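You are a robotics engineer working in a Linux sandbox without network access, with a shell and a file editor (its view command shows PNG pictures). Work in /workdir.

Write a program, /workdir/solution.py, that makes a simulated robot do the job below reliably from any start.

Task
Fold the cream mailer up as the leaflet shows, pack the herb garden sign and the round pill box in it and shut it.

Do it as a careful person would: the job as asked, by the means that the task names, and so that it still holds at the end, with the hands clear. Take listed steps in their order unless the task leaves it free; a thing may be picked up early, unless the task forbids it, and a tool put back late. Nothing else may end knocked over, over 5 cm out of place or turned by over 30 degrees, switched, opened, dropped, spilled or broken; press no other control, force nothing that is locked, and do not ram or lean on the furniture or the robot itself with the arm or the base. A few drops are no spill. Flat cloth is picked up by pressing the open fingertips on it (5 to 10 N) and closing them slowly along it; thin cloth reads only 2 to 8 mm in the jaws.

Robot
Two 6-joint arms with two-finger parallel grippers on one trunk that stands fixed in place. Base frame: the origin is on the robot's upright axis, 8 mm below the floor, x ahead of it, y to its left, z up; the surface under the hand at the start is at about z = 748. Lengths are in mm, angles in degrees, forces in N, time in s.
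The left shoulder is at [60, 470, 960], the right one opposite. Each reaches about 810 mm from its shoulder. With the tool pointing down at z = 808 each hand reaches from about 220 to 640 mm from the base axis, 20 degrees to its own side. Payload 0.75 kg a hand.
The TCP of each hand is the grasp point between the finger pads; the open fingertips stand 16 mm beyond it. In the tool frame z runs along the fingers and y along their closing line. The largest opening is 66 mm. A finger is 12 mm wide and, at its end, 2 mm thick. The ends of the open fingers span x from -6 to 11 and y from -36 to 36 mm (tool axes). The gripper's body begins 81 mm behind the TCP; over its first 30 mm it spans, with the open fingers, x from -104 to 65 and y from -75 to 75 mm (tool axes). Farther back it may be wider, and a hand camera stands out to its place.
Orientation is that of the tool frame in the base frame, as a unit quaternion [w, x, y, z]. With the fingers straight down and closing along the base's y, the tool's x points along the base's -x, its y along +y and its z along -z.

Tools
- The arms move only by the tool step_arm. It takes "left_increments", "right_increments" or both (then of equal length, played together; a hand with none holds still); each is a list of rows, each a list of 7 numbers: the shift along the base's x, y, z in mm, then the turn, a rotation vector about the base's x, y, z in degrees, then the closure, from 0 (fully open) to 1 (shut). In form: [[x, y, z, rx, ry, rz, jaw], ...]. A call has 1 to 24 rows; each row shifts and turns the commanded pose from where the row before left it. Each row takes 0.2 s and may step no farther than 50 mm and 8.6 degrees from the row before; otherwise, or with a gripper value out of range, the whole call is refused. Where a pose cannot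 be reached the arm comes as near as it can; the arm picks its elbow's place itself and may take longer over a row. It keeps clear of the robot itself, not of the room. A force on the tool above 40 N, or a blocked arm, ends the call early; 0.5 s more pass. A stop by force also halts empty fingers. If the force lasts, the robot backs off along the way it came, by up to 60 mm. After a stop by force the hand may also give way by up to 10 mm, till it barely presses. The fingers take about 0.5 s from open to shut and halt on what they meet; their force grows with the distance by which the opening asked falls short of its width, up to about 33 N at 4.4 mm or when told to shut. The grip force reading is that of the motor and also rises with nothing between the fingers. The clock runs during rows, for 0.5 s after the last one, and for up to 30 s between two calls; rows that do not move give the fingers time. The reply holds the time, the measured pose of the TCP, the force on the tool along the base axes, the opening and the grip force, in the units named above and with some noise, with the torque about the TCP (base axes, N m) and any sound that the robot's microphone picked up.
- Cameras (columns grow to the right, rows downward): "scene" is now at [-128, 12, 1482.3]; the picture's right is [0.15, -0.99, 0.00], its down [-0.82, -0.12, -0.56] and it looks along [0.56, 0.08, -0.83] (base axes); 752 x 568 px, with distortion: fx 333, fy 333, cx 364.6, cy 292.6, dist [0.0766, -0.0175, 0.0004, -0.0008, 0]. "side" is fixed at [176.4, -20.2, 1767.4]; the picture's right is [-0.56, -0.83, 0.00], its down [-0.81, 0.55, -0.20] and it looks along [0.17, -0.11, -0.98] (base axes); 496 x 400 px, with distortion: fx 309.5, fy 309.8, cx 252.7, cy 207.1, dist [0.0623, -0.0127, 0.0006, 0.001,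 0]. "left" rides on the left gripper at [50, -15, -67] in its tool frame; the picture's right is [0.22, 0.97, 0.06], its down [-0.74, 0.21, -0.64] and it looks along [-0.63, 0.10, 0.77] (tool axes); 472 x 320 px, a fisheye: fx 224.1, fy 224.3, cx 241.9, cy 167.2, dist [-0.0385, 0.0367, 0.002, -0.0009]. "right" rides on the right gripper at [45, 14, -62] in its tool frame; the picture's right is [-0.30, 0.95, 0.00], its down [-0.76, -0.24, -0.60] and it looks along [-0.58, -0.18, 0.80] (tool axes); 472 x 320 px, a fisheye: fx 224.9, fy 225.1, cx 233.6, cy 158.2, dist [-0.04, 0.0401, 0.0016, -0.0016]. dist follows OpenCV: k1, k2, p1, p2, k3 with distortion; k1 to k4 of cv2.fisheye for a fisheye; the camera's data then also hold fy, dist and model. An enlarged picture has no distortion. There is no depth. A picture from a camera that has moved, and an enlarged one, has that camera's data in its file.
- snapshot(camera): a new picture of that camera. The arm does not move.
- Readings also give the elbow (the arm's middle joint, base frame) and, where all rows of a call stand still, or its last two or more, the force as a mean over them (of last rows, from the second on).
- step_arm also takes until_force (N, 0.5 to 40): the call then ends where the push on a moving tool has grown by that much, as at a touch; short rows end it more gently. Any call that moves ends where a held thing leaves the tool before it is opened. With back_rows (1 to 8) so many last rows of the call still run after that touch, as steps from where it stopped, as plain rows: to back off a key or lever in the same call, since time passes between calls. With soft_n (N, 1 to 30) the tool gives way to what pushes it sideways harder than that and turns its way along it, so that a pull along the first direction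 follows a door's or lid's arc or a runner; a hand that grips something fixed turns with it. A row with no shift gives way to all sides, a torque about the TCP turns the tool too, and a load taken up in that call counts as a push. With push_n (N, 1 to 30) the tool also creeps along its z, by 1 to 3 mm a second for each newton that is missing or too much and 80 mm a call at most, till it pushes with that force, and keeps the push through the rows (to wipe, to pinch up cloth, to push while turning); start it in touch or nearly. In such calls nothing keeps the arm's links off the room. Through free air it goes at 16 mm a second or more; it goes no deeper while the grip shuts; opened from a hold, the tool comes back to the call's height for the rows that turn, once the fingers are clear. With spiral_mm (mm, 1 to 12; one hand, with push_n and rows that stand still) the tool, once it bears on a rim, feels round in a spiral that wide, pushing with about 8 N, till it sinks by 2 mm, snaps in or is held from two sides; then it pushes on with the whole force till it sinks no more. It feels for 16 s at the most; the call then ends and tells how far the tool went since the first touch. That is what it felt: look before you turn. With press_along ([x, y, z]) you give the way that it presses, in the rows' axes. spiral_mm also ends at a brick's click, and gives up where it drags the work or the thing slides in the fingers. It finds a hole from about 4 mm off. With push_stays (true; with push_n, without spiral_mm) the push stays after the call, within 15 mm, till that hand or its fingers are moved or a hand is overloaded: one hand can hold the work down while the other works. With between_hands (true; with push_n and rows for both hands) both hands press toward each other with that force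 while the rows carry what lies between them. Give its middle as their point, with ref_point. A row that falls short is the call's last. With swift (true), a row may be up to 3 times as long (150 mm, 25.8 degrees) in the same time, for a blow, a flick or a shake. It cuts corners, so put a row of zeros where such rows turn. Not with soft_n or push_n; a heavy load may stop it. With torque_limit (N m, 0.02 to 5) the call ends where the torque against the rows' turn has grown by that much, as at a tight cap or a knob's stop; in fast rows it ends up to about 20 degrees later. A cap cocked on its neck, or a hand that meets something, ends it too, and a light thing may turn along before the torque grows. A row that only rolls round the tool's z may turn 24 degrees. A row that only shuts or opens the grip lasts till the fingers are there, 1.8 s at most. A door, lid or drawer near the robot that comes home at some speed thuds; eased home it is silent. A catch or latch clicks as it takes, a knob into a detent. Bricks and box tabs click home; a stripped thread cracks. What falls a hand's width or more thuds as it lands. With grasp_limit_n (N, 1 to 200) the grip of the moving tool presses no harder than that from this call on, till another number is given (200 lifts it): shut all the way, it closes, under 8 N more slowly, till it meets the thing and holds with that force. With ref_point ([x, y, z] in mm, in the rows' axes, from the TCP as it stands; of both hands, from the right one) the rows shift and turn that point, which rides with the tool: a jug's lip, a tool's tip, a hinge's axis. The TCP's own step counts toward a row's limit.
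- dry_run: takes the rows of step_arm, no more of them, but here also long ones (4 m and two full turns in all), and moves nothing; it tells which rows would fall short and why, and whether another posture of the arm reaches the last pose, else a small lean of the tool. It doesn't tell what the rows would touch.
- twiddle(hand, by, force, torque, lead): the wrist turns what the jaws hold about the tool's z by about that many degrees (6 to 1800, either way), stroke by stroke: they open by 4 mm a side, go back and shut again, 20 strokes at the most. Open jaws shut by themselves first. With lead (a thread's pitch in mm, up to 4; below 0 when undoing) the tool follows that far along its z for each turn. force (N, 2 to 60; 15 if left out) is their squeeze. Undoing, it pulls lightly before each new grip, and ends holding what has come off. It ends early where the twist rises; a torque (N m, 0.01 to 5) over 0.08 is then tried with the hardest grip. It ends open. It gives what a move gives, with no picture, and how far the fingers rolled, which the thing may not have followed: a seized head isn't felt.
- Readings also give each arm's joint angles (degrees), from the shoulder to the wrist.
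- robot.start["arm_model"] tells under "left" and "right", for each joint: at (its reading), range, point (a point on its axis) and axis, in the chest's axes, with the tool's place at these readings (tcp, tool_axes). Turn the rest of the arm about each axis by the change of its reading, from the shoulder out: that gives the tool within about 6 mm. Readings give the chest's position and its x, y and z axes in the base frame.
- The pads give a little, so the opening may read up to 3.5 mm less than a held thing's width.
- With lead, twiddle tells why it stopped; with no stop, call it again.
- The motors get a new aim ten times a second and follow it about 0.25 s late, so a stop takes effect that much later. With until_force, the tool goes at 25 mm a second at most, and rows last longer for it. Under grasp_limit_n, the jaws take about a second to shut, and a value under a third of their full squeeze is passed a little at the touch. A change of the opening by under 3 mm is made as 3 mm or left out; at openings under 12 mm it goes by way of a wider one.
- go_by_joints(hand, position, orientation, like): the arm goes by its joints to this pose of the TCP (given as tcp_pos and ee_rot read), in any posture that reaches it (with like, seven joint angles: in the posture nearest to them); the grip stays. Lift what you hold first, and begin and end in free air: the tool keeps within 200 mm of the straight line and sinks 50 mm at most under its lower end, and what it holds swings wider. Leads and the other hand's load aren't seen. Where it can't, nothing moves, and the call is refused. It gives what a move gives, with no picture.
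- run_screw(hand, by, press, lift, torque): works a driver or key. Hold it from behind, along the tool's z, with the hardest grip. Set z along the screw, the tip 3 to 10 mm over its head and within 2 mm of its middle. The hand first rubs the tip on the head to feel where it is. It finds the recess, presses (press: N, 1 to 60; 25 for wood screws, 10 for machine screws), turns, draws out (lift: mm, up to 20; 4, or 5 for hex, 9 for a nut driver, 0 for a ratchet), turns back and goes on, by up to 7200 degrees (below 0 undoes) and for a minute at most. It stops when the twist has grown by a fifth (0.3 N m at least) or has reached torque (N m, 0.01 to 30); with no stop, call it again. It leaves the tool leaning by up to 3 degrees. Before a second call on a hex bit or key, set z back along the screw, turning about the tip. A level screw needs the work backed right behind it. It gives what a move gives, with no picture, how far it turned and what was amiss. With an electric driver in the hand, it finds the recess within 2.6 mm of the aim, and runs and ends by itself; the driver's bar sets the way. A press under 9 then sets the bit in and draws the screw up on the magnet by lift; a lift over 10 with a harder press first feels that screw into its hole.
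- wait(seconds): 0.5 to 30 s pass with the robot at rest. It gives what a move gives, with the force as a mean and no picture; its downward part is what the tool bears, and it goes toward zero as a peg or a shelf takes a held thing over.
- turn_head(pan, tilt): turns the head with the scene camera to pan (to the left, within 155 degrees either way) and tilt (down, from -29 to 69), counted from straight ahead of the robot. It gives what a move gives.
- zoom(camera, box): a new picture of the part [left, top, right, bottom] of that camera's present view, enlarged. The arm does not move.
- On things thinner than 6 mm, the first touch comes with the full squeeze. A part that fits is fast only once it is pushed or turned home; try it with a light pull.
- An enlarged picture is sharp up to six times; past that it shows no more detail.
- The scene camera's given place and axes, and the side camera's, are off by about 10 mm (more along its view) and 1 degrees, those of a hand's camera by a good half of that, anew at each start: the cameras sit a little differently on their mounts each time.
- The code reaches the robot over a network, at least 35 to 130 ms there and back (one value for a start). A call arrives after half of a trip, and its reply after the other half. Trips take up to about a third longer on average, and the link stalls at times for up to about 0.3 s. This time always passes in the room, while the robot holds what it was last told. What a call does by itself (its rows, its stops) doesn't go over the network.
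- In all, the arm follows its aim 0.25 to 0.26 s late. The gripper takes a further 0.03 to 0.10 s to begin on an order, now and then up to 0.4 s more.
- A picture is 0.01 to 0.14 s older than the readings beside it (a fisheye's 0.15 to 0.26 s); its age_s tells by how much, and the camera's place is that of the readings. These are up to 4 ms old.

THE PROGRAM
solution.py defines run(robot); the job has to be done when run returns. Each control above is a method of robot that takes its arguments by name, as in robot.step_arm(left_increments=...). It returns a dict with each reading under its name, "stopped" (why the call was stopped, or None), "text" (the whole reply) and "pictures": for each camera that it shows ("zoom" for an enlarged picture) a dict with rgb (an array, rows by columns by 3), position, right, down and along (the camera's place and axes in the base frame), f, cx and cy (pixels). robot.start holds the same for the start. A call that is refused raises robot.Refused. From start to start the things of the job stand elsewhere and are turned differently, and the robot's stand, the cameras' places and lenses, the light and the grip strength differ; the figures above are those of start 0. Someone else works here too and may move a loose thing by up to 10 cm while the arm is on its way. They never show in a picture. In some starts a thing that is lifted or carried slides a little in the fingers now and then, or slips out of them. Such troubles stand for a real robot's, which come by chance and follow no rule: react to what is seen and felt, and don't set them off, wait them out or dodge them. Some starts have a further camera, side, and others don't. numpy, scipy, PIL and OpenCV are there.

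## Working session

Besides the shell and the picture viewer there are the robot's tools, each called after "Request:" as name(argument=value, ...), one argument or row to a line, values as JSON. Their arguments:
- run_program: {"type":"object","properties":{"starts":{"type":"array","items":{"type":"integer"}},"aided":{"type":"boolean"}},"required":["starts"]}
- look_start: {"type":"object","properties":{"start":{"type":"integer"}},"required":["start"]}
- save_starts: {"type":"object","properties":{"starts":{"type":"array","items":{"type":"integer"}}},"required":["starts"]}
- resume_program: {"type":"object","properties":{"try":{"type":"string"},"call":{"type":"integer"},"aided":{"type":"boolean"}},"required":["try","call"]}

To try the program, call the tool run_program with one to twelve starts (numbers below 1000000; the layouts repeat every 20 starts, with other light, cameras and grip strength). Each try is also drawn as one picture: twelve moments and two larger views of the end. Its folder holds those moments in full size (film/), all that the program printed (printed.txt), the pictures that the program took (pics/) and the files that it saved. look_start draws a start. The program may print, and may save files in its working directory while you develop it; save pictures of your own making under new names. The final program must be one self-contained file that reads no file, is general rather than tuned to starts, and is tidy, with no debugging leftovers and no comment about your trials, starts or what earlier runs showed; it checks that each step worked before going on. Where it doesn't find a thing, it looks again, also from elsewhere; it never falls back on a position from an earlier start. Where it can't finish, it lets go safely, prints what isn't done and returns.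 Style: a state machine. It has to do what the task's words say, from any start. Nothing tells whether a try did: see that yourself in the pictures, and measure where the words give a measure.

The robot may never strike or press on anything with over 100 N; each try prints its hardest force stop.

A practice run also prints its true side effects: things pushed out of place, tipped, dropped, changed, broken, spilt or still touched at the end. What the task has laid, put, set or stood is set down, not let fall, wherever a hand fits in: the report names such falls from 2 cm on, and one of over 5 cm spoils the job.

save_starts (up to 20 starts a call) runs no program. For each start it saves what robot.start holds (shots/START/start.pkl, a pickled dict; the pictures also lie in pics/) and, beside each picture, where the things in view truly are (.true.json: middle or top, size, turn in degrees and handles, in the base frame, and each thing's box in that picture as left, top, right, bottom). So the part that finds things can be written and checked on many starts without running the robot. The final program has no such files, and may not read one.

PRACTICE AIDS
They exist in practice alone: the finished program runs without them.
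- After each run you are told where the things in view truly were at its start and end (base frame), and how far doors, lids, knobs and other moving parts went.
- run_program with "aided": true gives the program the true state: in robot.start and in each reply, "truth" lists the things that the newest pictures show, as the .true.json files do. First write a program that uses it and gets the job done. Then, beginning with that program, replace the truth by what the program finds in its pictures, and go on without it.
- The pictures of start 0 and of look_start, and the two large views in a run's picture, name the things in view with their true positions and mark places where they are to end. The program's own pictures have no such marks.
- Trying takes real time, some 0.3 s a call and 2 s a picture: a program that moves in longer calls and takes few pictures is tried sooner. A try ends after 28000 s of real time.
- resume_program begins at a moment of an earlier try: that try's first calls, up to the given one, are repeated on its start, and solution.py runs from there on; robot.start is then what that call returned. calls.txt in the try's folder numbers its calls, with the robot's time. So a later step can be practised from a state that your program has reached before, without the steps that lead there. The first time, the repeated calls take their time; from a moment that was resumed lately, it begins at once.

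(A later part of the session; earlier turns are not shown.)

```bash
cd /workdir && cat src/fold.py
```

```text
# ----------------------------------------------------------------------------
# Folding. Card springs back by about half, so a flap that has to stay is
# folded far past its place.
# ----------------------------------------------------------------------------


def slide(hands, way, table):
    """Drag the card over the table along a way of (origin, yaw), with a fingertip of each hand in the middle of a panel."""
    rig, mailer, R = hands[0].rig, hands[0].mailer, lean(100, 35, 90)
    spots = [(0, -120), (35, -120), (-35, -120), (30, -185), (-30, -185)]
    if mailer.angles["back"] < 3:
        spots += [(85, -108), (170, -100)]

    def finger(hand, spot, place, height=0.0, force=NO_FORCE):
        return hand.about(Mailer(*place).to_room(hand.mirror @ vec(*spot, CARD + 3))).at(EZ * height, R, force=force)

    def strain(hand, spot):
        ends = [finger(hand, spot, place)[:2] for place in (way[0], way[-1])]
        return sum(max(0, 275 - p[0], arm_joints(hand.name, p, R)[1] - 570, 20 - depth_in(table.top, p)) for p, R in ends)

    def dragging(hand, spot):
        """Friction presses a finger that moves away from the robot harder down, so that one is given less."""
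        ahead = finger(hand, spot, way[-1])[0] - finger(hand, spot, way[0])[0]
        ahead /= max(10, np.linalg.norm(ahead))
        press = 9 - 3 * ahead @ unit((1, -SIDE[hand.name], 0))
        return [finger(hand, spot, place, 0, 4 * ahead * (place is not way[0]) - EZ * press) for place in way]

    chosen = {hand: min(spots, key=lambda spot: strain(hand, spot)) for hand in hands}
    rig.move({hand.name: [finger(hand, spot, way[0], z) for z in (60, 10)] for hand, spot in chosen.items()}, free=True)
    rig.move({hand.name: dragging(hand, spot)[:1] for hand, spot in chosen.items()}, 4)
    rig.move({hand.name: dragging(hand, spot) for hand, spot in chosen.items()}, 10)
    mailer.origin, mailer.yaw = way[-1]
    rig.move({hand.name: hand.way_home(60) for hand in hands}, 40)


def scoop(hand, holder, edge, outward, hinge, axis, R, pad, top, preload, moment):
    """Lift a flat edge by friction: a fingertip on the table presses against it and follows it round its crease."""
    edge, outward, hinge = vec(*edge, 1), vec(*outward, 0), vec(*hinge, 1)
    lift = moment / np.linalg.norm(np.cross(edge - hinge, axis))

    def lifted(a, push=0.0, off=0.0, rise=0.0):
        swing = turn(axis, a)
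        force = swing @ (EZ * lift * min(1, a / 10) - outward * push) if push else NO_FORCE
        return hand.at(hinge + swing @ (edge + outward * off - hinge) + EZ * rise, R, OPEN, pad, force)

    before = edge + outward * 9
    hand.go(hand.at(before + EZ * 70, R, OPEN, pad), hand.at(before + EZ * 12, R, OPEN, pad), free=True)
    hand.go(hand.at(before, R, OPEN, pad, -EZ * 2), hand.at(edge, R, OPEN, pad, -EZ * 2), speed=4)
    brace = vec(outward[0], -outward[1], 0) * preload * 0.7
    hand.rig.move({holder.name: [holder.here(force=brace - EZ * 26)],
                   hand.name: [hand.at(edge, R, OPEN, pad, -outward * preload - EZ * 2)] * 2})
    rise = 0.0
    for stage in np.split(steps(0, top, 12), 4):
        hand.go(*[lifted(a, preload, rise=rise) for a in stage], speed=20)
        hand.rig.peek('lift')
        if np.linalg.norm(hand.arm.miss()[:2]) > 20:
            break
        rise = np.clip(rise - 0.6 * hand.arm.miss()[2], 0, 7)
    hand.rig.move({holder.name: [holder.here(force=-EZ * 20)],
                   hand.name: [lifted(a, preload / 2) for a in steps(top, top / 2, 4)] + [lifted(top / 2, off=18)]}, 15)


def hold_for_lid(left):
    left.press(-28, 22, lean(90, 42, 90))


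def start_back_wall(left, right):
    scoop(right, left, (204, -103), (0.94, -0.34), (54, -103), -EY, lean(160, 6, 70), -1, 48, 8, 240)
    right.home()


def behind_lid(right, a, r, y, push=0.0, tilt=50):
    return right.at((54 + r * cosd(a), y, r * sind(a)), lean(95, tilt, 90), force=push * vec(-sind(a), 0, cosd(a)))


def lift_lid(right, top):
    """Go under the tuck flap's corner and carry it round the back wall's crease."""
    corner = on_panel("tuck", 236, -72, **right.mailer.angles)
    rest = atan2d(corner[2], corner[0] - 54)
    entry = max(2.0, rest - 10)
    tilt = np.interp(entry, (2, 10), (44, 50))
    right.go(right.at((200, -190, 130), lean(95, tilt, 90)), behind_lid(right, entry + 4, 184, -150, tilt=tilt),
             behind_lid(right, entry + 2, 184, -95, tilt=tilt), free=True)
    right.go(behind_lid(right, entry, 184, -84, tilt=tilt), behind_lid(right, entry, 184, -64, tilt=tilt),
             behind_lid(right, entry + 6, 182, -50), speed=8)
    right.rig.peek('under')
    right.go(*[behind_lid(right, a, 180, -50) for a in steps(entry + 6, top, 10)], speed=20)


def leave_lid(right, top, rest):
    right.go(*[behind_lid(right, a, 180, -52) for a in steps(top, rest - 12, 5)], behind_lid(right, rest - 12, 190, -170), speed=25)
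    right.home()


def raise_back_wall(right):
    lift_lid(right, 98)
    right.rig.peek('up')
    leave_lid(right, 98, 42)


def set_back_wall(left, right):
    left.go(left.here(), left.here((-10, -30, 40)))
    left.press(0, -175, lean(100, 35, 100), above=40)
    lift_lid(right, 100)
    over = [behind_lid(right, 110, 165, -50), behind_lid(right, 120, 145, -48), behind_lid(right, 130, 125, -45, 2)]
    right.go(*over, speed=20)
    right.rig.peek('over')
    right.go(behind_lid(right, 133, 90, -30, 2, 35), behind_lid(right, 135, 64, -15, 4, 35), speed=15)
    right.go(right.at((4, -15, 37), lean(95, 35, 90), force=(-4.5, 0, -13)), speed=6)
    right.rig.peek('press')
    right.go(behind_lid(right, 135, 60, -15, 2, 35),
             behind_lid(right, 133, 90, -30, 0, 35), *over[::-1], speed=18)
    leave_lid(right, 110, 78)


def hold_for_front(left):
    left.press(4, -74, lean(82, 40, 82), 58)


def start_front_wall(left, right):
    scoop(right, left, (-115, 22), (-1, 0), (-54, 22), EY, lean(60, 15, 100), 1, 33, 10.8, 200)
    right.go(right.here(EZ * 30))


def raise_front_wall(left, right):
    def under(a, r, push=0.0):
        R = lean(np.interp(a, (50, 110), (20, 5)), np.interp(a, (50, 110), (18, 23)), np.interp(a, (70, 130), (90, 115)))
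        way = min(a + 12, 160) if a > 120 else a
        return right.at((-54 - r * cosd(a), 55, 2 + r * sind(a)), R, 33, 1, push * vec(sind(way), 0, cosd(way)))

    def at_edge(a, push=0.0, off=0.0):
        point = (-54 - 61 * cosd(a) + 3 - off, 55, max(1, 61 * sind(a) - 10))
        return right.at(point, lean(20, 18, 90), np.interp(a, (25, 70), (OPEN, 33)), 1, push * vec(1, 0, 0.4))

    rest = right.mailer.angles["front"]
    left.go(left.here(), left.here((0, -25, 20)))
    left.press(12, -172, lean(90, 36, 90), above=20)
    right.go(*[right.at((-124, 55, z), lean(20, 18, 90), OPEN, 1) for z in (80, 12 + 50 * sind(rest))], speed=15, free=True)
    right.go(at_edge(rest, off=12), at_edge(rest), at_edge(rest + 4, 5), *[at_edge(a, 5) for a in steps(rest + 4, 70, 5)], speed=8)
    right.rig.peek('edge')
    right.go(*[under(a, 51, 4) for a in steps(70, 135, 6)], speed=12)
    right.rig.peek('over')
    right.go(under(147, 53, 14), speed=6)
    right.rig.peek('press')
    right.go(*[under(a, 50) for a in steps(147, 70, 7)], right.at((-85, 50, 110), lean(20, 18, 90), 33, 1), speed=15)
    right.home()


# For each ear: its angle, the hand's lean (bearing, tilt) and the opening of the jaws.
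EAR_WAYS = {"back": ((-40, 95, 40, 56), (45, 90, 40, 56), (90, 80, 28, 56), (120, 62, 17, 50), (165, 25, 14, 40)),
            "front": ((-40, 85, 40, 0), (45, 90, 38, 0), (90, 100, 27, 0), (120, 125, 20, 0), (165, 150, 14, 0))}


def fold_ear(hand, wall):
    """Sweep an ear round its crease with one fingertip, low down so that its wall does not tip."""
    ways = np.array(EAR_WAYS[wall], float).T
    x = {"back": 66, "front": -66}[wall]

    def finger(point, a):
        toward, tilt, gap = (np.interp(a, ways[0], w) for w in ways[1:])
        return hand.at(point, lean(toward, tilt, 90), gap, -1)

    def behind(a):
        ear = "right %s ear" % wall
        return finger(on_panel(ear, x, -121, -3, **{wall: hand.mailer.angles[wall], ear: a}), a)

    outside = vec(x * 1.35, -122, 12)
    hand.go(finger(outside + (0, -70, 50), -40), finger(outside + (0, -25, 4), -40), free=True)
    hand.go(finger(outside, -40), *[behind(a) for a in steps(-15, 90, 7)], speed=10)
    hand.rig.peek(wall + ' ear')
    hand.go(*[behind(a) for a in steps(90, 170, 7)], speed=10)
    hand.rig.peek(wall + ' ear')
    hand.go(*[behind(a) for a in steps(170, 65, 7)], finger((x / 2.5, -160, 50), 45), speed=18)


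ACROSS = lean(0, 17, 180)


def hold_floor(hand):
    """Press on the floor with one finger, the jaws astride this hand's own side wall."""
    spot = vec(3, -60, CARD + 1)
    hand.go(hand.at((-30, -150, 120), ACROSS, OPEN, -1), hand.at(spot + EZ * 95, ACROSS, OPEN, -1),
            hand.at(spot + EZ * 12, ACROSS, OPEN, -1), free=True)
    hand.go(hand.at(spot, ACROSS, OPEN, -1), hand.at(spot, ACROSS, OPEN, -1, -EZ * 20), speed=5)


def leave_box(hand):
    x, y, _ = hand.tip()
    gap = OPEN * (1 - hand.arm.jaw)
    hand.go(hand.here(), hand.here(EZ * 20), hand.at((x - 3, y, 95), ACROSS, gap), hand.at((-25, -200, 130), ACROSS, gap))
    hand.home()


def start_side(hand, holder):
    R, preload = lean(90, 6, 180), 7
    hand.go(hand.at((0, -224, 80), R, OPEN, 1), hand.at((0, -224, 13), R, OPEN, 1), free=True)
    hand.go(hand.at((0, -222, 1), R, OPEN, 1, -EZ * 2), hand.at((0, -213.7, 1), R, OPEN, 1, -EZ * 2), speed=4)
    hand.rig.move({holder.name: [holder.here(force=(0, preload / 2, -20))],
                   hand.name: [hand.at((0, -213.7, 1), R, OPEN, 1, (0, preload, -2))]})
    hand.go(*[hand.at((0, y, z), R, OPEN, 1, (0, preload * share, 1.5)) for y, z, share in (
        (-213, 8, 1), (-211, 17, 1), (-207, 27, 1), (-200, 37, 0.8), (-191, 46, 0.6), (-180, 53, 0.5))])
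    hand.rig.peek('lift')
    hand.rig.move({holder.name: [holder.here(force=-EZ * 20)],
                   hand.name: [hand.at((0, y, z), R, OPEN, 1) for y, z in ((-195, 46), (-207, 35), (-225, 30), (-230, 70))]}, 15)


def behind_side(hand, a, r, R, push=0.0):
    return hand.at((0, -88.2 - r * cosd(a), MID + r * sind(a)), R, force=push * vec(0, sind(a), cosd(a)))


def raise_side(hand):
    R = lean(90, 42, 90)
    hand.go(hand.at((0, -250, 70), R), hand.at((0, -230, 12), R), free=True)
    hand.go(hand.at((0, -217, 4), R), hand.at((0, -198, 4), R),
            *[behind_side(hand, a, r, R, 1) for a, r in ((8, 105), (16, 98), (25, 88), (35, 75), (48, 60))], speed=8)
    hand.rig.peek('under')
    hand.go(*[behind_side(hand, a, 54, R, 2.5) for a in steps(48, 88, 5)], speed=10)
    hand.rig.peek('raise')
    hand.go(*[behind_side(hand, a, 56, R) for a in steps(88, 40, 3)], hand.at((0, -190, 45), R), speed=20)


def check_clamp(hand, part):
    if hand.arm.width < 1:
        raise Trouble("the jaws have missed the %s" % part)


def crease_top(hand):
    """Bend the stiff crease on top of the outer wall, with the strip beyond it clamped in the jaws."""
    def at_crease(a, tilt, gap, back=0.0, out=0.0):
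        R = turn(EX, tilt) @ lean(0, 8, 180)
        point = on_panel("right outer", -15, -149.2, MID, right_outer=a) - R[:, 2] * back
        return hand.at(point, R, gap, force=out * vec(0, -sind(a), -cosd(a)))

    rest = hand.mailer.angles[hand.name + " outer"]
    hand.go(hand.here((0, -20, 30)), at_crease(rest, 15, OPEN, 85), at_crease(rest, 15, OPEN, 10), free=True)
    hand.go(at_crease(rest + 5, 15, 45, -2), at_crease(65, 15, 14, -2.5), speed=8)
    hand.go(at_crease(72, 15, 0, -2.5), at_crease(72, 15, 0, -2.5))
    check_clamp(hand, "side flap")
    hand.rig.peek('clamp')
    hand.go(*[at_crease(a, tilt, 0, back, 2.5) for a, tilt, back in steps(vec(72, 15, -2.5), vec(5, -16, 0.5), 10)])
    hand.rig.peek('crease')
    hand.go(*[at_crease(a, tilt, 0, 1) for a, tilt in steps(vec(5, -16), vec(40, 0), 5)])
    hand.go(at_crease(40, 0, 40, 2), at_crease(40, 0, 40, 2), at_crease(40, 5, 40, 80))


def on_ears(hand, wall, force=0.0, rise=0.0, drawn=0.0):
    """A waypoint with a finger on the sloping edge of each ear; `drawn` closes the jaws by that much more."""
    x, y, z = on_panel("right back ear", 105.3, -119.7, MID, back=wall, right_back_ear=88)
    return hand.at((0, y + 15, z - 1.5 + rise), lean(90, 64, 90), min(OPEN, 2 * x - 16) - drawn, force=-EZ * force)


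def press_ears(hand):
    first = min(hand.mailer.angles["front"], hand.mailer.angles["back"], 85) - 3
    hand.go(hand.at((0, -130, 110), lean(90, 64, 90), OPEN), on_ears(hand, first, rise=22), free=True)
    hand.go(*[on_ears(hand, first, force) for force in (0, 7, 7)], speed=6)
    hand.go(*[on_ears(hand, *state) for state in steps(vec(first, 7), vec(92, 13), 8)])
    hand.rig.peek('ears')


def astride(hand, outer, inner, inward=0.0, down=0.0):
    """A waypoint with one fingertip outside the side wall and one inside, each given as (y, z)."""
    (y, z), (dy, dz) = np.add(outer, inner) / 2, np.subtract(inner, outer)
    R = turn(EX, atan2d(dz, dy)) @ lean(0, np.interp(y, (-140, -100), (8, 15)), 180)
    return hand.at((np.interp(z, (20, 50), (-3, -8)), y, z), R, min(OPEN, np.hypot(dy, dz)), force=(0, inward, -down))


def roll_side(hand):
    """The outer finger stands the outer wall up while the inner finger rolls the inner wall down."""
    angles = {"right " + panel: hand.mailer.angles[hand.name + " " + panel] for panel in ("outer", "top", "inner")}
    y = min(-159, on_panel("right inner", 0, -216, **angles)[1] - 24)
    hand.go(astride(hand, (y - 66, 110), (y - 2, 126)), astride(hand, (y - 64, 60), (y, 77)), free=True)
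    over = 11 * (angles["right top"] + angles["right inner"] > 90)
    hand.go(astride(hand, (-163, 58), (-100, 76 + over), 1), astride(hand, (-133, 46), (-70 - over / 2, 65 + over), 1.5), speed=10)
    hand.rig.peek('raise')
    hand.go(astride(hand, (-116, 47), (-58, 65 + over), 2), astride(hand, (-104, 50), (-53, 65 + over / 2), 2), speed=7)
    for inward in (2.5, 3.7, 5, 6.5):
        hand.go(astride(hand, (-89, 52), (-48, 62), inward), speed=7)
        hand.rig.note('upright', inward, hand.tip())
        if hand.tip()[1] > -70:
            break
    hand.rig.peek('over')
    hand.go(astride(hand, (-89, 40), (-50, 40), inward - 1.5, 2), astride(hand, (-90, 17), (-56, 17)), speed=7)
    hand.rig.peek('low')
    if hand.tip()[2] > 32:
        raise Trouble("the %s inner wall does not roll down" % hand.name)
    hand.go(*[astride(hand, (-90, z), (y, z)) for y, z in steps(vec(-56, 17), vec(-82, 23), 7)], grasp_limit_n=20)
    for draw_tabs_home in (stroke_down, wring, wring):
        if "click" not in hand.rig.heard:
            draw_tabs_home(hand)
    hand.go(*[astride(hand, (-99, z), (-73, z)) for z in (45, 80)], speed=15)


def stroke_down(hand):
    """Pinch the rolled wall and bear down till the fingers slide, which draws the tabs into their slots."""
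    def pinch(z, gap=0.0, down=0.0):
        return astride(hand, (-85 - gap / 2, z), (-85 + gap / 2, z), 0, down)

    hand.go(pinch(24), pinch(24), grasp_limit_n=20)
    hand.rig.peek('pinch')
    for down in (12, 17, 22, 27):
        hand.go(pinch(17, 0, down), speed=4, grasp_limit_n=10)
        z = hand.tip()[2]
        hand.rig.note('stroke', down, z, hand.arm.force[2], hand.arm.width)
        if z < 13 or "click" in hand.rig.heard:
            break
    hand.rig.peek('press')
    hand.go(pinch(z), pinch(z, 17), pinch(z, 17), pinch(24, 17), speed=10, grasp_limit_n=200)


def wring(hand):
    """Pinch the rolled wall hard near its top and tip the hand over the box: the inner finger draws the inner wall down."""
    def pinch(tilt, down=0.0, gap=0.0):
        inner = vec(-6, -80.5, 62.5 - (16 + 9 * sind(tilt)) / cosd(tilt))
        across = turn(EX, -tilt) @ EY * (9 + 16 * sind(tilt)) / cosd(tilt)
        return hand.at(inner - across / 2, turn(EX, -tilt) @ lean(0, 15, 180), gap, force=-EZ * down)

    hand.go(pinch(0, gap=15), speed=10)
    hand.rig.peek('up')
    hand.go(*[pinch(0)] * 4, pinch(0, 12))
    for tilt in (8, 14, 20):
        hand.go(pinch(tilt - 3, 12), pinch(tilt, 12))
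        hand.rig.note('wring', tilt, hand.tip(), hand.arm.force, hand.arm.width)
        hand.rig.peek('wring')
        if "click" in hand.rig.heard:
            break
    hand.go(pinch(tilt), pinch(tilt, gap=25), pinch(tilt, gap=25), pinch(0, gap=17))


def press_ridge(hand, force=20):
    def over(z, down=0.0):
        return hand.at((-4, -84, z), lean(25, 19, 180), 4, force=-EZ * down)

    hand.go(over(90), over(76), free=True)
    hand.go(over(65), over(63, force), speed=5)
    hand.rig.peek('ridge')


def seat_walls(hands):
    """Lay the fingers across both side walls and bear down on their inner edges, which seats the tabs fully."""
    def over(*states):
        return {hand.name: [hand.at((-10, y, z), lean(90, 60, 90), force=-EZ * force) for y, z, force in states] for hand in hands}

    rig = hands[0].rig
    rig.move(over((-120, 110, 0), (-72, 80, 0)), free=True)
    rig.move(over((-72, 67, 0), *[(-72, 66, 22)] * 5), 5)
    rig.peek('seat'); rig.note(*[hand.tip() for hand in hands], *[hand.arm.force for hand in hands])
    rig.move(over((-72, 67, 0), (-80, 85, 0)))
    rig.peek('seated')


def haul(hand, way):
    """Draw the box along a way of (origin, yaw) by its locked side wall."""
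    def grip(z, gap):
        return hand.at((-6, -85, z), ACROSS, gap)

    hand.go(grip(125, 40), grip(80, 40), free=True)
    hand.go(grip(45, 40), grip(45, 0), grip(45, 0), speed=10, grasp_limit_n=16)
    check_clamp(hand, "side wall")
    path = []
    for hand.mailer.origin, hand.mailer.yaw in way:
        path.append(grip(47, 0))
    hand.go(*path, speed=10)
    hand.go(grip(45, 40), grip(45, 40), grip(100, 40), speed=15, grasp_limit_n=200)
    hand.home()


def hold_front(hand, y, tilt):
    """Clamp the front wall and bear down on it."""
    def finger(x, z, gap, aside=0.0, force=0.0):
        return hand.at((x, y - aside, z), lean(90, tilt, 90), gap, -1, -EZ * force)

    hand.go(finger(-60, 120, OPEN, y + 200), finger(-65, 90, OPEN, 20), finger(-44, 75, OPEN), free=True)
    hand.go(finger(-44, 47, OPEN), *[finger(x, 47, gap) for x, gap in steps(vec(-44, OPEN), vec(-54, 0), 6)], finger(-54, 47, 0),
            finger(-54, 47, 0, force=18), speed=12)
    check_clamp(hand, "front wall")


def leave_front(hand):
    hand.go(hand.here(), hand.here(gap=30), hand.here(-EX * 8, 50), hand.here(-EX * 22, OPEN), hand.here((-22, 0, 30), OPEN),
            hand.here((-50, -30, 45), OPEN), hand.at((-80, -250, 150), lean(90, 20, 90), OPEN))


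def fold_tuck(hand, top=122):
    """Clamp the tuck flap's end and twist it about its crease."""
    lid = hand.mailer.angles["lid"]

    def grip(a, gap=0.0, out=0.0):
        point = on_panel("tuck", 256, -50 - out, MID, back=90, lid=lid, tuck=a)
        return hand.at(point, turn(-EY, lid + a) @ lean(90, 82, -90), gap)

    turning = [hand.at((10, -260, 200), lean(90, tilt, yaw), 50) for tilt, yaw in ((40, 45), (60, -20))]
    hand.go(*turning, grip(0, 50, 130), grip(0, 50, 40), free=True)
    hand.go(grip(0, 50), grip(0, 15), grip(0), grip(0), speed=15)
    check_clamp(hand, "tuck flap")
    hand.rig.peek('clamp')
    hand.go(*[grip(a) for a in steps(0, top, 18)])
    hand.rig.peek('tuck')
    hand.go(*[grip(a) for a in steps(top, 68, 8)], grip(68, 25), grip(68, 25), grip(68, 25, 110), turning[0])
    hand.home()


def fold_wing(hand):
    """Sweep a wing round with the near finger, then squeeze it flat against the lid, the far finger behind the lid."""
    R, lid = lean(90, 62, 90), hand.mailer.angles["lid"]

    def behind(a, push=0.0):
        point = on_panel("right wing", 170, -117, -3, back=90, lid=lid, right_wing=a)
        return hand.at(point, R, OPEN, 1, push * vec(-cosd(a - 30), sind(a - 30), 0))

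    def squeeze(gap):
        return hand.at(on_panel("lid", 170, -50, 4, back=90, lid=lid), R, gap)

    hand.go(hand.at((75, -200, 135), R, OPEN, 1), hand.at((75, -140, 118), R, OPEN, 1), free=True)
    hand.go(behind(-25), *[behind(*state) for state in steps(vec(-10, 1), vec(55, 3.5), 7)], speed=10)
    hand.rig.peek('wing')
    hand.go(*[behind(*state) for state in steps(vec(55, 3.5), vec(130, 1), 7)], speed=10)
    hand.rig.peek('wing')
    hand.go(*[squeeze(gap) for gap in steps(OPEN, 7, 6)], squeeze(7))
    hand.rig.peek('squeeze')
    hand.go(squeeze(35), squeeze(OPEN), *[behind(a) for a in steps(135, 75, 4)], hand.at((15, -190, 130), R, OPEN, 1), speed=18)
    hand.home()


def roof(hand, lid, tuck, gap=62.0, force=0.0, off=0.0, y=-12):
    """A waypoint with the near fingertip on the tuck flap and the far one behind the lid."""
    swing = turn(EY, min(40, 29 + gap / 2 - lid))
    point = on_panel("tuck", 221 + gap / 2, y, -1 - off, back=90, lid=lid, tuck=tuck) + swing @ EZ * 3
    return hand.at(point, swing @ lean(90, 48, 90), gap, 1, force * vec(np.interp(lid, (28, 54), (-0.45, 0.3)), 0, -1))


def sinking(lid):
    """For an angle of the lid: that of the tuck flap, the opening of the jaws and their push."""
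    return vec(lid, *(np.interp(lid, (26, 54, 67), values) for values in ((108, 114, 108), (54, 62, 62), (4.5, 4.5, 4.5))))


def hold_side(hand):
    """Bear down on the side wall, with the hand lying low and clear of the lid."""
    def over(z, force=0.0, y=-83.5):
        return hand.at((-25, y, z), lean(90, 62, 90), force=-EZ * force)

    hand.go(over(110, y=-120), over(79), free=True)
    hand.go(over(67), over(66, 18), speed=5)


def bend_tuck(hand):
    """Bend the tuck flap under and start the lid on its way. Tells how far the lid should have come."""
    lid, tuck = hand.mailer.angles["lid"], hand.mailer.angles["tuck"]
    bent = min(lid + 20, 44)
    hand.go(*[roof(hand, lid, tuck, off=off, y=y) for off, y in ((25, -170), (25, -12), (12, -12))], free=True)
    hand.go(*[roof(hand, *state) for state in steps(vec(lid, tuck, 62, 0), vec(bent, 108, 62, 4.5), 6)], speed=8)
    hand.rig.peek('roof')
    hand.go(*[roof(hand, *sinking(a)) for a in steps(bent, bent + 9, 4)], speed=8)
    return bent + 9


def tuck_in(hand, lid):
    hand.go(*[roof(hand, *sinking(a)) for a in steps(lid, 54, 8)], speed=10)
    hand.rig.peek('entry')
    hand.go(*[roof(hand, *sinking(a)) for a in steps(54, 67, 5)], speed=10)
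    hand.rig.peek('in')


def press_lid(hand, lid=70):
    """Tells whether the lid went all the way down."""
    def on_lid(a, force=0.0, rise=0.0):
        return hand.at(on_panel("lid", 172, -10, -3, back=90, lid=a) + EZ * rise, lean(90, 48, 90), OPEN, -1, -EZ * force)

    if hand.tip()[1] < -100:
        hand.go(on_lid(lid, rise=45), on_lid(lid, rise=10), free=True)
    hand.go(on_lid(lid, 6), *[on_lid(a, 8) for a in steps(lid, 90, 6)], speed=6)
    if hand.tip()[2] > 67:
        hand.go(on_lid(90, 15), speed=6)
    hand.rig.peek('down')
    hand.rig.note('lid', hand.tip())
    down = hand.tip()[2] < 70
    hand.go(hand.here(), hand.here(EZ * 40))
    hand.home()
    return down
```

```bash
cd /workdir && sed -n 78,100p src/job.py && cat src/rig.py && cat src/carry.py
```

```text
            return True
        hand = self.hand_for(item)
        self.hands_home()
        return look_closer(self.eyes, hand, item, best_grasp(hand, item, self.table), [130, 90])

    def find_items(self):
        missing = [item for item in self.items if not item.packed]
        if not missing:
            return
        places = level_grid((170, -540), (660, 540), self.mailer.origin[2]).reshape(-1, 3)
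        for picture in self.views():
            self.table = self.table or Table(picture, self.mailer)
            for item in list(missing):
                if self.spots(item, picture, places):
                    self.table.leave_out(item)
                    missing.remove(item)
                    places = places[np.linalg.norm(places - item.origin, axis=1) > 40]
                else:
                    item.origin = None
            if not missing:
                break
        self.hands_home()
        if missing:


# ----------------------------------------------------------------------------
# Moves. They are written for the right hand in the mailer's frame; the left
# hand makes their mirror image.
# ----------------------------------------------------------------------------

TIP = vec(3.5, 0, 16)
OPEN = 66.0
NO_FORCE = np.zeros(3)


class Trouble(Exception):
    """A step did not go as it should."""


def lean(toward, tilt, yaw):
    """The tool turned by yaw about the upright, then tilted so that the fingers point to the bearing `toward`."""
    return turn(turn(EZ, toward) @ EY, -tilt) @ turn(EZ, yaw) @ DOWN


class Rig:
    def __init__(self, robot):
        self.robot = robot
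        self.arms = {name: Arm(name, robot.start) for name in HANDS}
        self.heard = []

    def call(self, name, **arguments):
        try:
            reply = getattr(self.robot, name)(**arguments)
        except self.robot.Refused as refusal:
            for arm in self.arms.values():
                arm.restart()
            raise Trouble("%s was refused: %s" % (name, refusal))
        if "left_tcp_pos" in reply:
            for arm in self.arms.values():
                arm.take(reply)
        for line in reply["text"].split("\n"):
            if line.startswith("heard:"):
                self.heard += [word.strip() for word in line[6:].split(",")]
        return reply

    def rows(self, arm, path, speed):
        """Cut a path of (position, orientation, closure, force) into rows."""
        rows = []
        (p0, R0), jaw0, f0 = arm.aim, arm.jaw, arm.push
        for p, R, jaw, f in path:
            spin = rotvec(R @ R0.T)
            n = int(np.ceil(max(0.5, np.linalg.norm(p - p0) / speed, np.linalg.norm(spin) / 7, np.linalg.norm(f - f0) / 5)))
            rows += [(p0 + (p - p0) * s, from_rotvec(spin * s) @ R0, jaw0 + (jaw - jaw0) * s, f0 + (f - f0) * s)
                     for s in steps(0, 1, n)]
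            p0, R0, jaw0, f0 = p, R, jaw, f
        return rows

    def move(self, paths, speed=30, free=False, **options):
        """Play the hands' paths together. After a free move the arms learn what they missed by."""
        rows = {name: self.rows(self.arms[name], path, speed) for name, path in paths.items()}
        idle = {name: [(*arm.aim, arm.jaw, arm.push)] for name, arm in self.arms.items() if name not in rows}
        count = max(map(len, rows.values()))
        done = 0
        while done < count:
            batch = range(done, min(count, done + 24))
            reply = self.call("step_arm", **options, **{
                name + "_increments": [self.arms[name].row_to(*own[min(i, len(own) - 1)]) for i in batch]
                for name, own in rows.items()})
            short = re.search(r"out of reach.*?row (\d+).*?short by ([\d.]+) mm and ([\d.]+)", reply["text"])
            if short:
                for name in rows:
                    self.arms[name].restart()
                if float(short[2]) > 12 or float(short[3]) > 5:
                    raise Trouble("a pose is out of the arm's reach")
                done += int(short[1])
            elif reply["stopped"]:
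                # A stop ends the push of both hands. Card that gives way in the jaws causes one too, and does no harm.
                for arm in self.arms.values():
                    arm.restart()
                if "left the tool" not in reply["stopped"]:
                    raise Trouble(reply["stopped"])
                if idle:
                    self.move(idle)
                row = re.search(r"row (\d+)", reply["stopped"])
                done += int(row[1]) if row else len(batch)
                count = max(count, done + 1)
            else:
                done += len(batch)
        if free:
            self.arrive(paths)

    def arrive(self, paths):
        for _ in range(3):
            if max(self.arms[name].learn() for name in paths) < 10:
                return
            self.move({name: path[-1:] for name, path in paths.items()})
        raise Trouble("a hand does not get to its place")


class Hand:
    def __init__(self, rig, mailer, name):
        self.rig, self.mailer, self.name, self.arm = rig, mailer, name, rig.arms[name]
        self.mirror = np.diag([1.0, -SIDE[name], 1.0])
        self.load = None

    def about(self, origin):
        """The same hand, working about this point in the base's axes."""
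        return Hand(self.rig, Mailer(origin), self.name)

    def at(self, point, R, gap=0.0, pad=0, force=NO_FORCE):
        """A waypoint that puts a fingertip (pad -1 or 1), or the point between the two, at `point`."""
        axes = self.mailer.axes @ self.mirror
        R = axes @ R @ self.mirror
        tip = self.mirror @ (TIP + EY * pad * gap / 2)
        return self.mailer.origin + axes @ np.asarray(point, float) - R @ tip, R, 1 - gap / OPEN, axes @ np.asarray(force, float)

    def here(self, shift=NO_FORCE, gap=None, force=NO_FORCE):
        axes = self.mailer.axes @ self.mirror
        p, R = self.arm.aim
        return p + axes @ np.asarray(shift, float), R, self.arm.jaw if gap is None else 1 - gap / OPEN, axes @ np.asarray(force, float)

    def tip(self):
        p, R = self.arm.pose
        return self.mirror @ self.mailer.axes.T @ (p + R @ TIP - self.mailer.origin)

    def go(self, *path, speed=30, free=False, **options):
        self.rig.move({self.name: path}, speed, free, **options)

    def way_home(self, height=130):
        rise = max(0.0, height - self.tip()[2])
        home = self.about((380, -25, self.mailer.origin[2])).at((0, -255, 150), lean(90, 20, 90), OPEN * (1 - self.arm.jaw))
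        return [self.here(), self.here(EZ * rise), home]

    def home(self, height=130):
        self.go(*self.way_home(height), speed=40)

    def press(self, x, y, R, gap=OPEN, pad=0, force=20.0, above=80):
        """Hold the card down with the fingertips."""
        point = vec(x, y, CARD + 5 * abs(R[2, 0]))
        self.go(self.at(point + vec(0, -0.3, 1) * above, R, gap, pad), self.at(point + EZ * 12, R, gap, pad), free=True)
        self.go(self.at(point, R, gap, pad), self.at(point, R, gap, pad, -EZ * force), speed=5)


# ----------------------------------------------------------------------------
# Carrying the items.
# ----------------------------------------------------------------------------

HAND_CORNERS = np.array([(x, s * y, z) for x, y, z in ((-21, 76, -78), (30, 76, -78), (-120, 22, -93), (-120, 22, -140), (72, 32, -56))
                         for s in (1, -1)], float)
SLAB_EDGE, SLAB_TOP = 165, 833
GRIP_HEIGHT = 5.0


def awkwardness(hand, point, R, table):
    """By how much a grasp comes too near the arm's limits, the robot's slab, the box or the leaflet."""
    p, R, *_ = hand.about(point).at(EZ * GRIP_HEIGHT, R)
    q, reach = arm_joints(hand.name, p, R)
    corners, card = p + HAND_CORNERS @ R.T, np.vstack(hand.mailer.corners())
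    standing = card[card[:, 2] > hand.mailer.origin[2] + 50]
    excess = [reach - 565, 22 - q[4], abs(q[3]) - 100, abs(wrap(SIDE[hand.name] * q[5] - 60) + 60) - 160,
              30 - table.clearance(corners), 20 + np.minimum(SLAB_EDGE - corners[:, 0], SLAB_TOP - corners[:, 2]).max()]
    if len(standing):
        excess.append(25 + max(depth_in(hull(standing), corner) for corner in corners))
    return np.maximum(excess, 0).sum()


def best_grasp(hand, item, table):
    """The jaws close across the item; the hand leans as it has to in the box, if it can."""
    first, step = (0, 20) if item.is_round else (wrap(-SIDE[hand.name] * item.yaw, 180), 180)
    ways = [(yaw + 180, tilt, yaw) for yaw in np.arange(first - 180, 260, step) if yaw > -70 for tilt in (16, 6, -5)]
    return lean(*min(ways, key=lambda way: awkwardness(hand, item.origin, lean(*way), table) + (16 - way[1]) / 3 + abs(way[2] - 110) / 100))


def find_from_hand(eyes, hand, item, middle, span, enough=0.79):
    found = item.find(eyes.from_hand(hand.arm), level_grid(middle - span, middle + span, middle[2]).reshape(-1, 3), enough)
    hand.rig.note(item.name, found, item.debug, item.origin, item.yaw, item.size)
    return found


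def holds(hand, item):
    return abs(hand.arm.width - item.width) < 12


def check_hold(hand, item):
    hand.rig.note('hold', hand.arm.width, item.width * item.size)
    if not holds(hand, item):
        raise Trouble("the %s is not in the fingers" % item.name)


def look_closer(eyes, hand, item, R, heights):
    spot = hand.about(item.origin)
    spot.go(*[spot.at(EZ * z, R, OPEN) for z in heights + heights[-1:]], free=True)
    return find_from_hand(eyes, hand, item, item.origin, 130)


def take(eyes, hand, item, table):
    """Come down on the item by stages, looking at it before each."""
    R, heights = best_grasp(hand, item, table), [130, 65]
    for _ in range(8):
        origin, yaw = item.origin, item.yaw
        if not look_closer(eyes, hand, item, R, heights):
            raise Trouble("the %s is not where it was seen" % item.name)
        off, twist = np.linalg.norm(item.origin - origin), wrap(item.yaw - yaw, 180)
        if off > 15 or abs(twist) > 10:
            hand.home()
            R, heights = best_grasp(hand, item, table), [130, 65]
            continue
        R = turn(EZ, -SIDE[hand.name] * twist) @ R
        if heights[-1] < 40 and off < 4:
            break
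        heights = [45, 30]
    else:
        raise Trouble("the %s does not stay in its place" % item.name)
    spot = hand.about(item.origin)
    spot.go(spot.at(EZ * 23, R, OPEN), spot.at(EZ * GRIP_HEIGHT, R, OPEN), speed=6)
    hand.rig.note('down', spot.tip())
    if spot.tip()[2] > GRIP_HEIGHT + 6:
        raise Trouble("a finger came down on the %s" % item.name)
    spot.go(spot.here(gap=0), spot.here(gap=0), grasp_limit_n=16)
    check_hold(hand, item)
    hand.load = item, R, item.origin
    spot.go(spot.here(EZ * 25), speed=10)
    check_hold(hand, item)
    return R


def release(hand, by=10):
    gap, hand.load = min(OPEN, hand.arm.width + by), None
    hand.go(hand.here(gap=gap), hand.here(gap=gap), grasp_limit_n=200)


def set_aside(hand, item, R, point):
    spot = hand.about(point)
    spot.go(spot.at(EZ * (GRIP_HEIGHT + 25), R), speed=20)
    check_hold(hand, item)
    spot.go(spot.at(EZ * GRIP_HEIGHT, R), speed=6)
    release(hand)
    item.origin = point


def enter_box(hand, y, gap=0.0):
    hand.go(hand.at((-30, -150, 125), ACROSS, gap), hand.at((-3, y, 95), ACROSS, gap), free=True)


def put_in_box(eyes, hand, item, y, floor):
    """Set the held item down in the box, allowing for how it has slid in the fingers."""
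    mailer, R = hand.mailer, turn(EX, y / 5) @ ACROSS
    enter_box(hand, y)
    check_hold(hand, item)
    held, x = mailer.to_room(hand.mirror @ hand.tip() - EZ * GRIP_HEIGHT), 0.0
    if find_from_hand(eyes, hand, item, held, 24, 0.6):
        slid, play = (item.origin - held) @ mailer.axes[:, 0], 45 - item.length * item.size / 2
        x = np.clip(np.clip(slid, -play, play) - slid, -10, 10)
    hand.go(hand.at((x, y * 0.75, 70), R), hand.at((x, y, floor + GRIP_HEIGHT + 2), R), speed=10)
    hand.rig.peek('placed')
    release(hand)
    gap = OPEN * (1 - hand.arm.jaw)
    hand.go(hand.at((0, y * 0.75, 70), R, gap), hand.at((-5, y / 2, 95), ACROSS, OPEN), hand.at((-5, y / 2, 95), ACROSS, OPEN), speed=15)


def lies_in_box(eyes, hand, item):
    """Look into the box from above."""
    mailer = hand.mailer
    if not find_from_hand(eyes, hand, item, mailer.origin + EZ * CARD, 70, 0.85):
        return False
    return (abs(mailer.to_own(item.outline())[:, :2]) < (59, 88)).all()
```

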